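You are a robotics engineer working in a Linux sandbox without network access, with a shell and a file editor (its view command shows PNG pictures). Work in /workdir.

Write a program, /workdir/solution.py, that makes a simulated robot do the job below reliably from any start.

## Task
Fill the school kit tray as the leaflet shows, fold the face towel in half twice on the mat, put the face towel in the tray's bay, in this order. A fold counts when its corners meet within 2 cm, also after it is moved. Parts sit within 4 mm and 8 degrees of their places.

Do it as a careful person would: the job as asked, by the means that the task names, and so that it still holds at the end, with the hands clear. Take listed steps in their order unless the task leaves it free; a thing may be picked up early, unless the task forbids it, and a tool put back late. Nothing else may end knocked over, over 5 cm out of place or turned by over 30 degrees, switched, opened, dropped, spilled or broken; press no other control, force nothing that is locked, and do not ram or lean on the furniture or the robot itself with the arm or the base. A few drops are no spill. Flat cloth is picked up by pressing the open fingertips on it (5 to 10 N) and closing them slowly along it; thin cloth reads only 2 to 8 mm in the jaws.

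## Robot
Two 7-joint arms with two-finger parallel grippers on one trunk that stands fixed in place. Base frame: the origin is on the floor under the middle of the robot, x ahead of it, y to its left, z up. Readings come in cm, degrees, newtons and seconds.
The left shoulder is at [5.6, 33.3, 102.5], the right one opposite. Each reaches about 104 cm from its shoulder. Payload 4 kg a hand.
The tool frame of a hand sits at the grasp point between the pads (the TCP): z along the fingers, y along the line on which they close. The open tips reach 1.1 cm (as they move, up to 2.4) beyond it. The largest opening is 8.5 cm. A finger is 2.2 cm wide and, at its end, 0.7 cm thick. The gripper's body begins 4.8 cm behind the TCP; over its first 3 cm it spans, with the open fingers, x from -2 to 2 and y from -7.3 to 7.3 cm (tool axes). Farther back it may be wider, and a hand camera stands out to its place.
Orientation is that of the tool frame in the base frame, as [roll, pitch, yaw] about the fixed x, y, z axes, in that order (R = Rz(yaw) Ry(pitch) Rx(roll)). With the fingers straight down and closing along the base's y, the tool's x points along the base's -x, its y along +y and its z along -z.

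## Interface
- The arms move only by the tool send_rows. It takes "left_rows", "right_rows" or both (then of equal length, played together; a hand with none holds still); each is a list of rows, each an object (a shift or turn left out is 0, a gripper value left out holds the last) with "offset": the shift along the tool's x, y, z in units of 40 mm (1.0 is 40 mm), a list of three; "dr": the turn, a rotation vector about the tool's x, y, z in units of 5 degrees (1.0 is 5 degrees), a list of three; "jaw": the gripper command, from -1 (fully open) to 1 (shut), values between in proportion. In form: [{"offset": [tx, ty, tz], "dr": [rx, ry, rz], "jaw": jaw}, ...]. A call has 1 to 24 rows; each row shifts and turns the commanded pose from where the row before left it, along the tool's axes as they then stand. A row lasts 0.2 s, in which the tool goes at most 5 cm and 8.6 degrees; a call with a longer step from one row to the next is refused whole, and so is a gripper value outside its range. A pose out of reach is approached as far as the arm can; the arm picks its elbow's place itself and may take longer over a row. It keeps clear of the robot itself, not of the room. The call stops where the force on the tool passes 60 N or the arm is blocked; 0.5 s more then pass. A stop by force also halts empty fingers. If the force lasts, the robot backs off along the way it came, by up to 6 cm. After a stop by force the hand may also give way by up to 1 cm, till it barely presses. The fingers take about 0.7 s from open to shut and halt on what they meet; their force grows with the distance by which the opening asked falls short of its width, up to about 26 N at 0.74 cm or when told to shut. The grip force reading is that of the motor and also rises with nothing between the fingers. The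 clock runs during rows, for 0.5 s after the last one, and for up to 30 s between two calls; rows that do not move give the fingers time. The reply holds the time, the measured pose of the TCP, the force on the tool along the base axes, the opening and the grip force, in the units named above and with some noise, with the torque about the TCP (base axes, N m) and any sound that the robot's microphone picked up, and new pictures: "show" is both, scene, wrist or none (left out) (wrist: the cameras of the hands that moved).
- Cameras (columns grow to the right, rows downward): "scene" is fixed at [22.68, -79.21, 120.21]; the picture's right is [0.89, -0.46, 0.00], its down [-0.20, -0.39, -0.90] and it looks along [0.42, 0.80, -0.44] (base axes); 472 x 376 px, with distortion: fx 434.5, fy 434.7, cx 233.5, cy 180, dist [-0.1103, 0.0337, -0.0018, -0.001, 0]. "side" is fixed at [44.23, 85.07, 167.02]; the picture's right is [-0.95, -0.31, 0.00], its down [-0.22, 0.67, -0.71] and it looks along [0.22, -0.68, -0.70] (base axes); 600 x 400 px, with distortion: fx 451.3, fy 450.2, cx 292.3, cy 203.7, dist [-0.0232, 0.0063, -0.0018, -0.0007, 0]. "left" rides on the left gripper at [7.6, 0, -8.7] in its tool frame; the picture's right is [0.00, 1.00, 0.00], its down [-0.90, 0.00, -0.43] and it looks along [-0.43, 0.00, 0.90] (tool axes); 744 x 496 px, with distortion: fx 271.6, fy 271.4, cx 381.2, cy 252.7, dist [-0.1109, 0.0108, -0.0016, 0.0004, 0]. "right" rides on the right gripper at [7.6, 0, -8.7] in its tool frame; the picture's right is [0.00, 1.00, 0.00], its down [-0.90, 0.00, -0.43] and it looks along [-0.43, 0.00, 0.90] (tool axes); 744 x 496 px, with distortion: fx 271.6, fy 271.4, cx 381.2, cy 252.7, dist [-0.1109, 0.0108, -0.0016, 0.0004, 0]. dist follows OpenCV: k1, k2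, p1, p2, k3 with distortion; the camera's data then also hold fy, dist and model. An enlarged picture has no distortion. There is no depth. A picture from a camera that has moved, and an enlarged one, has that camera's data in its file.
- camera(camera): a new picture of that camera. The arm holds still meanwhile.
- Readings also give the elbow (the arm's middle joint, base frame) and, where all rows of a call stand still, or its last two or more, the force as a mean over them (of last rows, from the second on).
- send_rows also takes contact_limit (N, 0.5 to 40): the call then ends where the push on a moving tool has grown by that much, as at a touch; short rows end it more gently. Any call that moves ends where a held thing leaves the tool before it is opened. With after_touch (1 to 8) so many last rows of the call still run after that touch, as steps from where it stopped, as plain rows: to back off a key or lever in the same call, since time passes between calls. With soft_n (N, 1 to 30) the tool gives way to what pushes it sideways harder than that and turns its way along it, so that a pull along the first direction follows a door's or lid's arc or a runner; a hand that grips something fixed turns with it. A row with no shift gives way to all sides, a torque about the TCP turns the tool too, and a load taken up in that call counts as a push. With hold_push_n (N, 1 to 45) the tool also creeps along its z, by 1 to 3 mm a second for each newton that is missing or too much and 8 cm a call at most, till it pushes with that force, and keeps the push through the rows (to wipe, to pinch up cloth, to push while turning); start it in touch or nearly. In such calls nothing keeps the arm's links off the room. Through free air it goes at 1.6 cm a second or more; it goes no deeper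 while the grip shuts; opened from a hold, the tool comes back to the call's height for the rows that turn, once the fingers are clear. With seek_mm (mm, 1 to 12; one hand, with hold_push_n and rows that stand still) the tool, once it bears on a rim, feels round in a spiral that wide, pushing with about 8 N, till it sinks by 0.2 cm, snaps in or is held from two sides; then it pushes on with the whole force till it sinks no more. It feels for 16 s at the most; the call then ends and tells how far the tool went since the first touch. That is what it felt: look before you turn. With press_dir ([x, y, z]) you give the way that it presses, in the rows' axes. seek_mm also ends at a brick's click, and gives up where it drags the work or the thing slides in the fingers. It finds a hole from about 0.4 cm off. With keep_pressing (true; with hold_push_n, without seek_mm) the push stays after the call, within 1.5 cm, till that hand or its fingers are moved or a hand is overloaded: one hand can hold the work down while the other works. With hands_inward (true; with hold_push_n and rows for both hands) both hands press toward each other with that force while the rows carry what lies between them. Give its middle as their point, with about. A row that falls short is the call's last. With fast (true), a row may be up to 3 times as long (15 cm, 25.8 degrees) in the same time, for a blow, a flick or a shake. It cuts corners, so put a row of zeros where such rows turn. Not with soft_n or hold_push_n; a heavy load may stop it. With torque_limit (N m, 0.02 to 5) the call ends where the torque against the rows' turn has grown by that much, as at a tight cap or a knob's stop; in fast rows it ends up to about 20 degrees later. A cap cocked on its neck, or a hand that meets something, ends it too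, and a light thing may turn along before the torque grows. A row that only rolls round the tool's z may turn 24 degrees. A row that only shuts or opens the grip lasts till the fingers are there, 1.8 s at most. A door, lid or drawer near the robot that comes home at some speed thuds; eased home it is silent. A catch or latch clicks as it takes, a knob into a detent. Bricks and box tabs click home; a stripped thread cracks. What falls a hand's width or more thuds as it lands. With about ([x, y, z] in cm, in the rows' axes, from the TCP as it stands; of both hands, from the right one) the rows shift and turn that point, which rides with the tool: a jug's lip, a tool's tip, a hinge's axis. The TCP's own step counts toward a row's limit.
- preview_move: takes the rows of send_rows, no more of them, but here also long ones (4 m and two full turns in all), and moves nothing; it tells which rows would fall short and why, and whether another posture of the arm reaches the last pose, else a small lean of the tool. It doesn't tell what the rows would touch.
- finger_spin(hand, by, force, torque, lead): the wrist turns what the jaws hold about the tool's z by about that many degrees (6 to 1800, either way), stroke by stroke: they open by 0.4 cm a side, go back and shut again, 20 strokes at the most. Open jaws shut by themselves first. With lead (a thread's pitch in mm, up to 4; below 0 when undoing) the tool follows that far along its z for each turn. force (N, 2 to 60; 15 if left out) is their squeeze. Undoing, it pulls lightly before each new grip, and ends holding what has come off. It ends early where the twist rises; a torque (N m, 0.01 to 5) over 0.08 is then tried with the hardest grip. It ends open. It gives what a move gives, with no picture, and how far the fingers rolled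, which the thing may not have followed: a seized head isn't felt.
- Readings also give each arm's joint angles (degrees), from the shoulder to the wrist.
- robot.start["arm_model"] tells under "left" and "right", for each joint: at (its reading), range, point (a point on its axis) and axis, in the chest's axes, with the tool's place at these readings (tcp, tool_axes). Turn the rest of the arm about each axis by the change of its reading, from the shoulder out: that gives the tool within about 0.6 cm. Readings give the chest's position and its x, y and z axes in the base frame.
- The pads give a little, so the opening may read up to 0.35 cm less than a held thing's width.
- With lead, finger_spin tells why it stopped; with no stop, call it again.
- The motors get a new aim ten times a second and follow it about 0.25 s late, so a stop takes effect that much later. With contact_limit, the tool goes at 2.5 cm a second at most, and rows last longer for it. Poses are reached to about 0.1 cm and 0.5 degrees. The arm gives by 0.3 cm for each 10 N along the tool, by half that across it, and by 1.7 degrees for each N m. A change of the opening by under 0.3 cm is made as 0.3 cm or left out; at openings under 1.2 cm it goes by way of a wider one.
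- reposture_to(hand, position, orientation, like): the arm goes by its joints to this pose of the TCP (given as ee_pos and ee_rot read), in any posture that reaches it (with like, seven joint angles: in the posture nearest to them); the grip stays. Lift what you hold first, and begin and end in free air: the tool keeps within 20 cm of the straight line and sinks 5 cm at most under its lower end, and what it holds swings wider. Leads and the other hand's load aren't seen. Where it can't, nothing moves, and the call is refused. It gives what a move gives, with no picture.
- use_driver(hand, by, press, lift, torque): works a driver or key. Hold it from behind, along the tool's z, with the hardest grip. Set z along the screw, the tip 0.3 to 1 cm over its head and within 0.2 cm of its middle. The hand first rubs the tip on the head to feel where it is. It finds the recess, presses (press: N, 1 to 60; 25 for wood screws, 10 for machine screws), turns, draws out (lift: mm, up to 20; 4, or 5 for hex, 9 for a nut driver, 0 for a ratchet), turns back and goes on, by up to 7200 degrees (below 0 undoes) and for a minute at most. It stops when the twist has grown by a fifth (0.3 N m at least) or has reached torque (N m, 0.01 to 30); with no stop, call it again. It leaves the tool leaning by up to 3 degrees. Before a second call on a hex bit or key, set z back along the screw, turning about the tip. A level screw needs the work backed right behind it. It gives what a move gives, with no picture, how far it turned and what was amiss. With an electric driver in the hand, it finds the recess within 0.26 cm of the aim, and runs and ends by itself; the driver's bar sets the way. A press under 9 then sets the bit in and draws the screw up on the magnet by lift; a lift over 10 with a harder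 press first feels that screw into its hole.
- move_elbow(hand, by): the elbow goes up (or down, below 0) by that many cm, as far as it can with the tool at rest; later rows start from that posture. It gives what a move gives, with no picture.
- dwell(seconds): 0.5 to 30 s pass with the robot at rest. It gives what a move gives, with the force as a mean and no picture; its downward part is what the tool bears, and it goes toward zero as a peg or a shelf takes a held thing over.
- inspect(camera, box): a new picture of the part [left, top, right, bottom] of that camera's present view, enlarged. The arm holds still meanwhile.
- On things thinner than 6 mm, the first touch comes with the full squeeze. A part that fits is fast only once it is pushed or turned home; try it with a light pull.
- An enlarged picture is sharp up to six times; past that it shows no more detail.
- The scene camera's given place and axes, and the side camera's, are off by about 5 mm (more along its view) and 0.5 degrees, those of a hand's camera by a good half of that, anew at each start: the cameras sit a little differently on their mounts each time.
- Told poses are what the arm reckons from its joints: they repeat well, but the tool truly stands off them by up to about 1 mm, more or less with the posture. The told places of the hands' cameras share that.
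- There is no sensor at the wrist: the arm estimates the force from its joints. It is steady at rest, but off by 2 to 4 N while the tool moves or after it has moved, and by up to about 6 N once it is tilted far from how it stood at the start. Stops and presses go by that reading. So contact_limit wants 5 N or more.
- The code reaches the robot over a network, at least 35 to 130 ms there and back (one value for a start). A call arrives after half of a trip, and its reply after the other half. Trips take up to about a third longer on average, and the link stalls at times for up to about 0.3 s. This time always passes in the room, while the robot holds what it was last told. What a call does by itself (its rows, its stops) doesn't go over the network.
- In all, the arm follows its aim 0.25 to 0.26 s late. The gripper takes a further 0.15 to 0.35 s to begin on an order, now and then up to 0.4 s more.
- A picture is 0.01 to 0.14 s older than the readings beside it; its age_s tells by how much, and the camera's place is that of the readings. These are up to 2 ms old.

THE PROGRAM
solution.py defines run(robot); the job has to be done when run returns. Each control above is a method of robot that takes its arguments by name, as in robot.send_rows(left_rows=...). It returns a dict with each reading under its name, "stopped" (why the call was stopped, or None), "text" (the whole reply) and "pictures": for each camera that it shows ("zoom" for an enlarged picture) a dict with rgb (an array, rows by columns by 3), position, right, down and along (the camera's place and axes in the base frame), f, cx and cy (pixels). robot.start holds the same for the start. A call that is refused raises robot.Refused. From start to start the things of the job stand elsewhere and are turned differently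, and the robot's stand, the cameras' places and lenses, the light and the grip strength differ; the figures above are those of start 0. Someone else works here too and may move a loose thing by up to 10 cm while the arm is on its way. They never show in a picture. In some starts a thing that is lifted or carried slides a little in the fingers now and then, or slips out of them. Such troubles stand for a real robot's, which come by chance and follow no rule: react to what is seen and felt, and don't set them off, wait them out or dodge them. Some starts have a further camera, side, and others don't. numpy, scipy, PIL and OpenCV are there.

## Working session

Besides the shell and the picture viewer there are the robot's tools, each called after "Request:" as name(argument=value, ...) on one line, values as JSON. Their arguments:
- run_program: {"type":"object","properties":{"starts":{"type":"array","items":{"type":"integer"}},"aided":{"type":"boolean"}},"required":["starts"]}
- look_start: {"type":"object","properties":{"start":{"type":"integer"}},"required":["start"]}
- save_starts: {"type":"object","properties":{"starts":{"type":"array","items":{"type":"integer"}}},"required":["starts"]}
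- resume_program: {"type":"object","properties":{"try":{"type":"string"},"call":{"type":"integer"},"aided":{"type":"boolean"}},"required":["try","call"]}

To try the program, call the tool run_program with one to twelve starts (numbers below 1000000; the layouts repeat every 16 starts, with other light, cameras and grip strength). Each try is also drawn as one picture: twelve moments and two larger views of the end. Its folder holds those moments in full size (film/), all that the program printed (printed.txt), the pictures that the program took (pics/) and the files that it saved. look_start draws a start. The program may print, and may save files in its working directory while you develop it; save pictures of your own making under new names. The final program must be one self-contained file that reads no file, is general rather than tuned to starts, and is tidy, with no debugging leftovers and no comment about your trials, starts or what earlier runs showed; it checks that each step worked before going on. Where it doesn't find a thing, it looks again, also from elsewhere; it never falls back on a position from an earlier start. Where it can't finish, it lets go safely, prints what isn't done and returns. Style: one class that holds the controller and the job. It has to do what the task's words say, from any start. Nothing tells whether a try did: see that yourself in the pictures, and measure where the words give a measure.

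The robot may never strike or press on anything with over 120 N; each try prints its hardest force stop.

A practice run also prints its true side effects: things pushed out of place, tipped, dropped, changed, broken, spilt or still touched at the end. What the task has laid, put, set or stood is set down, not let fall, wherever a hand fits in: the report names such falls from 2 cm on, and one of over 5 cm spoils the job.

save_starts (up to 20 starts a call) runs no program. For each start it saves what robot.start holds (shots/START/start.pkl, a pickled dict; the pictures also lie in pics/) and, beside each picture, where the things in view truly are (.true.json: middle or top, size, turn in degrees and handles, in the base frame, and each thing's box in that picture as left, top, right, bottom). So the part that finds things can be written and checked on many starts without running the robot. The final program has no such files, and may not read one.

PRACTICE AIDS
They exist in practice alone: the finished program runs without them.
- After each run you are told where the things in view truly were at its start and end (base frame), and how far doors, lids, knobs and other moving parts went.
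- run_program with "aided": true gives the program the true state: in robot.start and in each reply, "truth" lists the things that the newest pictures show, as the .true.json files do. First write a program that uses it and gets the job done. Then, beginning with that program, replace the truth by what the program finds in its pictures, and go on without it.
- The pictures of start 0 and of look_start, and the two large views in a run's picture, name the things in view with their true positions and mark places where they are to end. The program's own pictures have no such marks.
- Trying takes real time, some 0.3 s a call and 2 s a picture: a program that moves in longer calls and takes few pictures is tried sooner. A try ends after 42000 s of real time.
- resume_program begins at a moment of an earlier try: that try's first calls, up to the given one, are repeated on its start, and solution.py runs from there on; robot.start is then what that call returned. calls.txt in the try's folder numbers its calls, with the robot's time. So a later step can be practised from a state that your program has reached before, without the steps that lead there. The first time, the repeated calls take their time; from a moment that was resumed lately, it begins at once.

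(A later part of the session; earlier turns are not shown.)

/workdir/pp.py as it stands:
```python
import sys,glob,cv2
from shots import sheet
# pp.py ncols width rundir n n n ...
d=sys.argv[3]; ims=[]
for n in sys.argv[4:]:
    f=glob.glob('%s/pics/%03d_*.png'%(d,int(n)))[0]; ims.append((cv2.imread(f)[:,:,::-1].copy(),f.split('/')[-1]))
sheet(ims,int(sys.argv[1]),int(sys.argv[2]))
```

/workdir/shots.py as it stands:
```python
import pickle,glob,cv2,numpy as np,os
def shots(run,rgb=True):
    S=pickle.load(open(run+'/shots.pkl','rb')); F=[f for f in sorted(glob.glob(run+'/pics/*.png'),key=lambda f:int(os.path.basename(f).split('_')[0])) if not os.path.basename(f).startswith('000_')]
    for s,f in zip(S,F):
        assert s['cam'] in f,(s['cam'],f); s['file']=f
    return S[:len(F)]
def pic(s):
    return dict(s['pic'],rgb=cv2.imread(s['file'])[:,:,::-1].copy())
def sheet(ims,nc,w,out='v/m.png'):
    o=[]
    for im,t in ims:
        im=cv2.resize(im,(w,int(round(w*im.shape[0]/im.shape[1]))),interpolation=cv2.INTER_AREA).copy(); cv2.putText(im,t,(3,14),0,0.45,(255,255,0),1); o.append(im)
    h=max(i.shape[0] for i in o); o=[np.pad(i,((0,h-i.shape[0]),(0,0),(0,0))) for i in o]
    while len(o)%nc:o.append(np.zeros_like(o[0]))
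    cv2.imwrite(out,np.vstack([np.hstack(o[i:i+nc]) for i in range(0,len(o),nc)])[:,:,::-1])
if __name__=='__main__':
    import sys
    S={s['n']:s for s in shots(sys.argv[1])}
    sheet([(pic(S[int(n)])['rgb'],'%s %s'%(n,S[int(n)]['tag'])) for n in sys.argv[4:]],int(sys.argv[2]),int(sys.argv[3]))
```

```bash
cd /workdir && cmp solution.py solution_070.py && echo same && wc -l solution.py && python pp.py 3 500 runs/070_start398 449 458 465 473 483 498; ls runs/070_start398; cat runs/070_start398/printed.txt
```

```text
same
1822 solution.py
calls.txt
film
film.png
pics
printed.txt
solution.py
Done: the tray is filled, and the towel lies folded in its bay.
```

View /workdir/v/m.png

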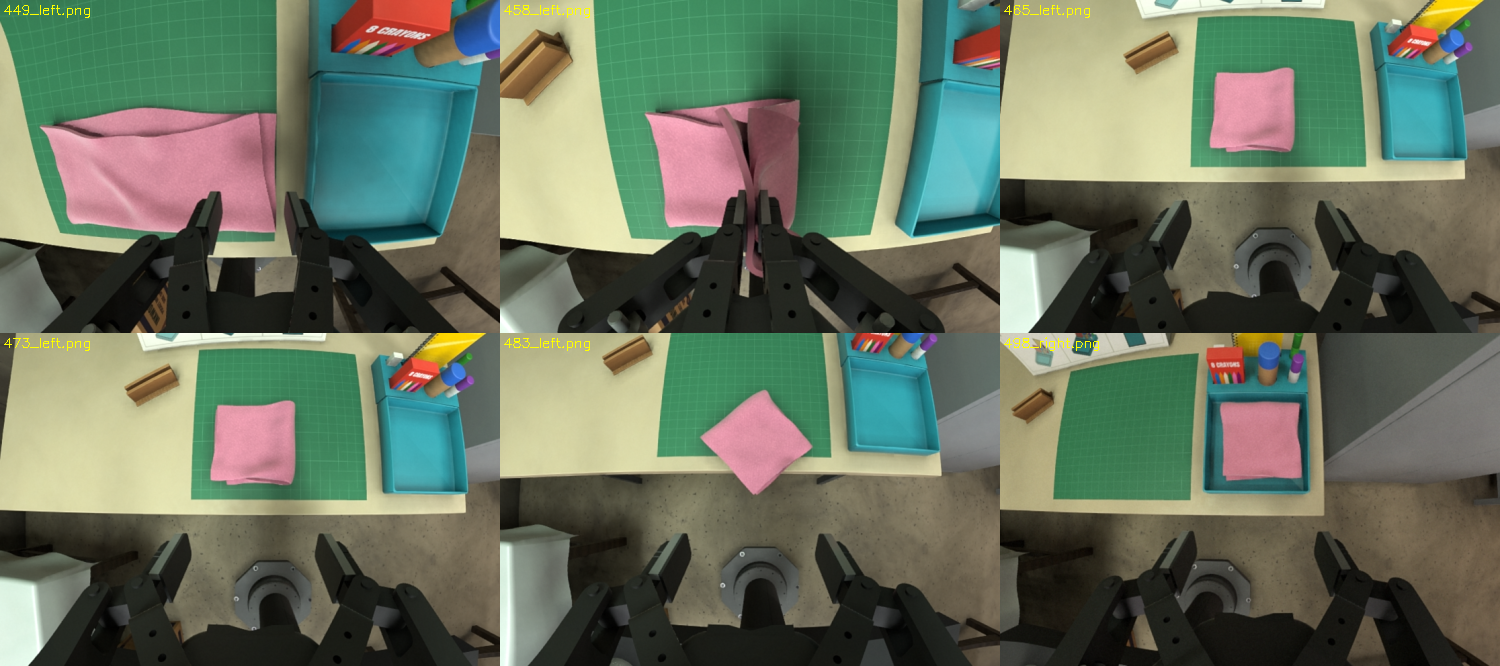

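```bash
cd /workdir && for d in runs/070_start*; do echo "$d $(wc -l < $d/calls.txt) | $(tr '\n' ' ' < $d/printed.txt)"; done; echo; head -c 1500 runs/070_start398/calls.txt; echo; echo ----; grep -il -E "left the|slip|thud|lost|fell" runs/070_start*/calls.txt; grep -i -h -E "left the|slip|thud|lost|fell" runs/070_start*/calls.txt | cut -c1-250 | head -30
```

```text
runs/070_start388 419 | Done: the tray is filled, and the towel lies folded in its bay. 
runs/070_start389 425 | Done: the tray is filled, and the towel lies folded in its bay. 
runs/070_start391 360 | Done: the tray is filled, and the towel lies folded in its bay. 
runs/070_start392 409 | Done: the tray is filled, and the towel lies folded in its bay. 
runs/070_start393 385 | Done: the tray is filled, and the towel lies folded in its bay. 
runs/070_start394 478 | Done: the tray is filled, and the towel lies folded in its bay. 
runs/070_start395 442 | Done: the tray is filled, and the towel lies folded in its bay. 
runs/070_start396 413 | Done: the tray is filled, and the towel lies folded in its bay. 
runs/070_start397 448 | Done: the tray is filled, and the towel lies folded in its bay. 
runs/070_start398 449 | Done: the tray is filled, and the towel lies folded in its bay. 
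runs/070_start402 384 | Done: the tray is filled, and the towel lies folded in its bay. 
runs/070_start406 352 | Done: the tray is filled, and the towel lies folded in its bay. 

1 5.4 s send_rows
2 6.2 s send_rows
3 7.3 s dwell
4 7.3 s camera
5 8.4 s dwell
6 8.4 s camera
7 13.4 s send_rows
8 16.7 s send_rows
9 17.8 s dwell
10 17.8 s inspect
11 19.0 s dwell
12 19.0 s camera
13 23.4 s send_rows
14 27.4 s send_rows
15 28.4 s dwell
16 28.4 s inspect
17 29.6 s dwell
18 29.6 s camera
19 30.7 s dwell
20 30.7 s inspect
21 33.8 s send_rows
22 34.8 s dwell
23 34.9 s camera
24 37.4 s send_rows
25 38.5 s dwell
26 38.5 s camera
27 47.3 s send_rows
28 51.3 s send_rows
29 52.3 s dwell
30 52.4 s inspect
31 55.5 s send_rows
32 57.2 s send_rows
33 58.4 s send_rows
34 63.7 s send_rows
35 68.6 s send_rows
36 69.8 s send_rows
37 72.9 s send_rows
38 74.0 s dwell
39 74.0 s inspect
40 82.2 s send_rows
41 88.0 s send_rows
42 89.0 s dwell
43 89.1 s camera
44 90.3 s dwell
45 90.3 s inspect
46 91.5 s send_rows
47 92.2 s send_rows
48 94.4 s send_rows
49 95.7 s send_rows
50 97.5 s send_rows
51 101.1 s send_rows
52 104.6 s send_rows
53 105.7 s dwell
54 105.7 s inspect
55 106.8 s dwell
56 106.8 s inspect
57 107.8 s send_rows
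58 110.9 s send_rows
59 112.6 s send_rows
60 115.5 s send_rows
61 116.9 s send_rows
62 118.2 s send_rows
63 120.1 s send_rows
64 124.1 s send_rows
65 128.0 s send_rows
66 132.1 s send_rows
67 133.2 s dwell
68 133.2 s inspect
69 134.3 s dwell
70 134.3 s inspect
71 135.7 s send_rows
72 136.8 s send_rows
73 138.5 s send_rows
74 140.5 s send_rows
75 141.5 s dwell
76 141.6 s inspect
77 142.6 s dwell
78 142.7 s inspect
79 144.8 s send_rows
80 145.9 s send_rows
81 147
----
```

```bash
cd /workdir && grep -n -i -E "slip|slid|dropp|stopped" solution.py | head -50; grep -n "print(" solution.py
```

```text
39:OVERHANG = 5.3  # how far the folded towel's corners are slid over the table's edge
286:class Slipped(Failed):
287:    """A thing has slipped out of the fingers."""
592:        if 'left the tool' in (reply.get('stopped') or ''):
593:            raise Slipped('something slipped out of the fingers')
636:            if reply['stopped'] or 'out of reach' in reply['text']:
1202:        """Slides the tray to a pose, holding the front wall of its bay; slowly, so that the parts do not rock."""
1222:        raise Failed('the tray does not slide')
1322:        def over(tray, height, aside=(0, 0), slide=0., tilt=0.):
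1323:            tilting = corner @ Pose(end * slide * Y, turn(X, -end * tilt)) @ corner.inverse()
1334:                self.follow({hand: [over(tray, depth - down, aside, slide, tilt) for down, slide, tilt in (
1471:            if self.width(hand) < grip.width - .5 or isinstance(troubles[-1], Slipped):
1569:            raise Slipped('not all layers of the towel are in the fingers')
1698:    def slide(self, *poses):
1699:        """Slides the folded towel from its pose through others, pressing the open fingertips on its middle."""
1712:        with contextlib.suppress(Slipped):  # cloth that bulges between the fingers counts as held
1730:        """Slides the folded towel till its four corners stand out over the table's edge; returns the spot where they do."""
1736:            self.slide(cloth, *[Pose((goal @ place(6)).p, cloth.R)] * int(goal.local(cloth.p)[0] > 8), goal)
1739:        raise Failed('the towel does not slide')
1815:            print('Not done: %s (%s).' % ('; '.join(to_do), trouble))
1817:            print('Done: the tray is filled, and the towel lies folded in its bay.')
```

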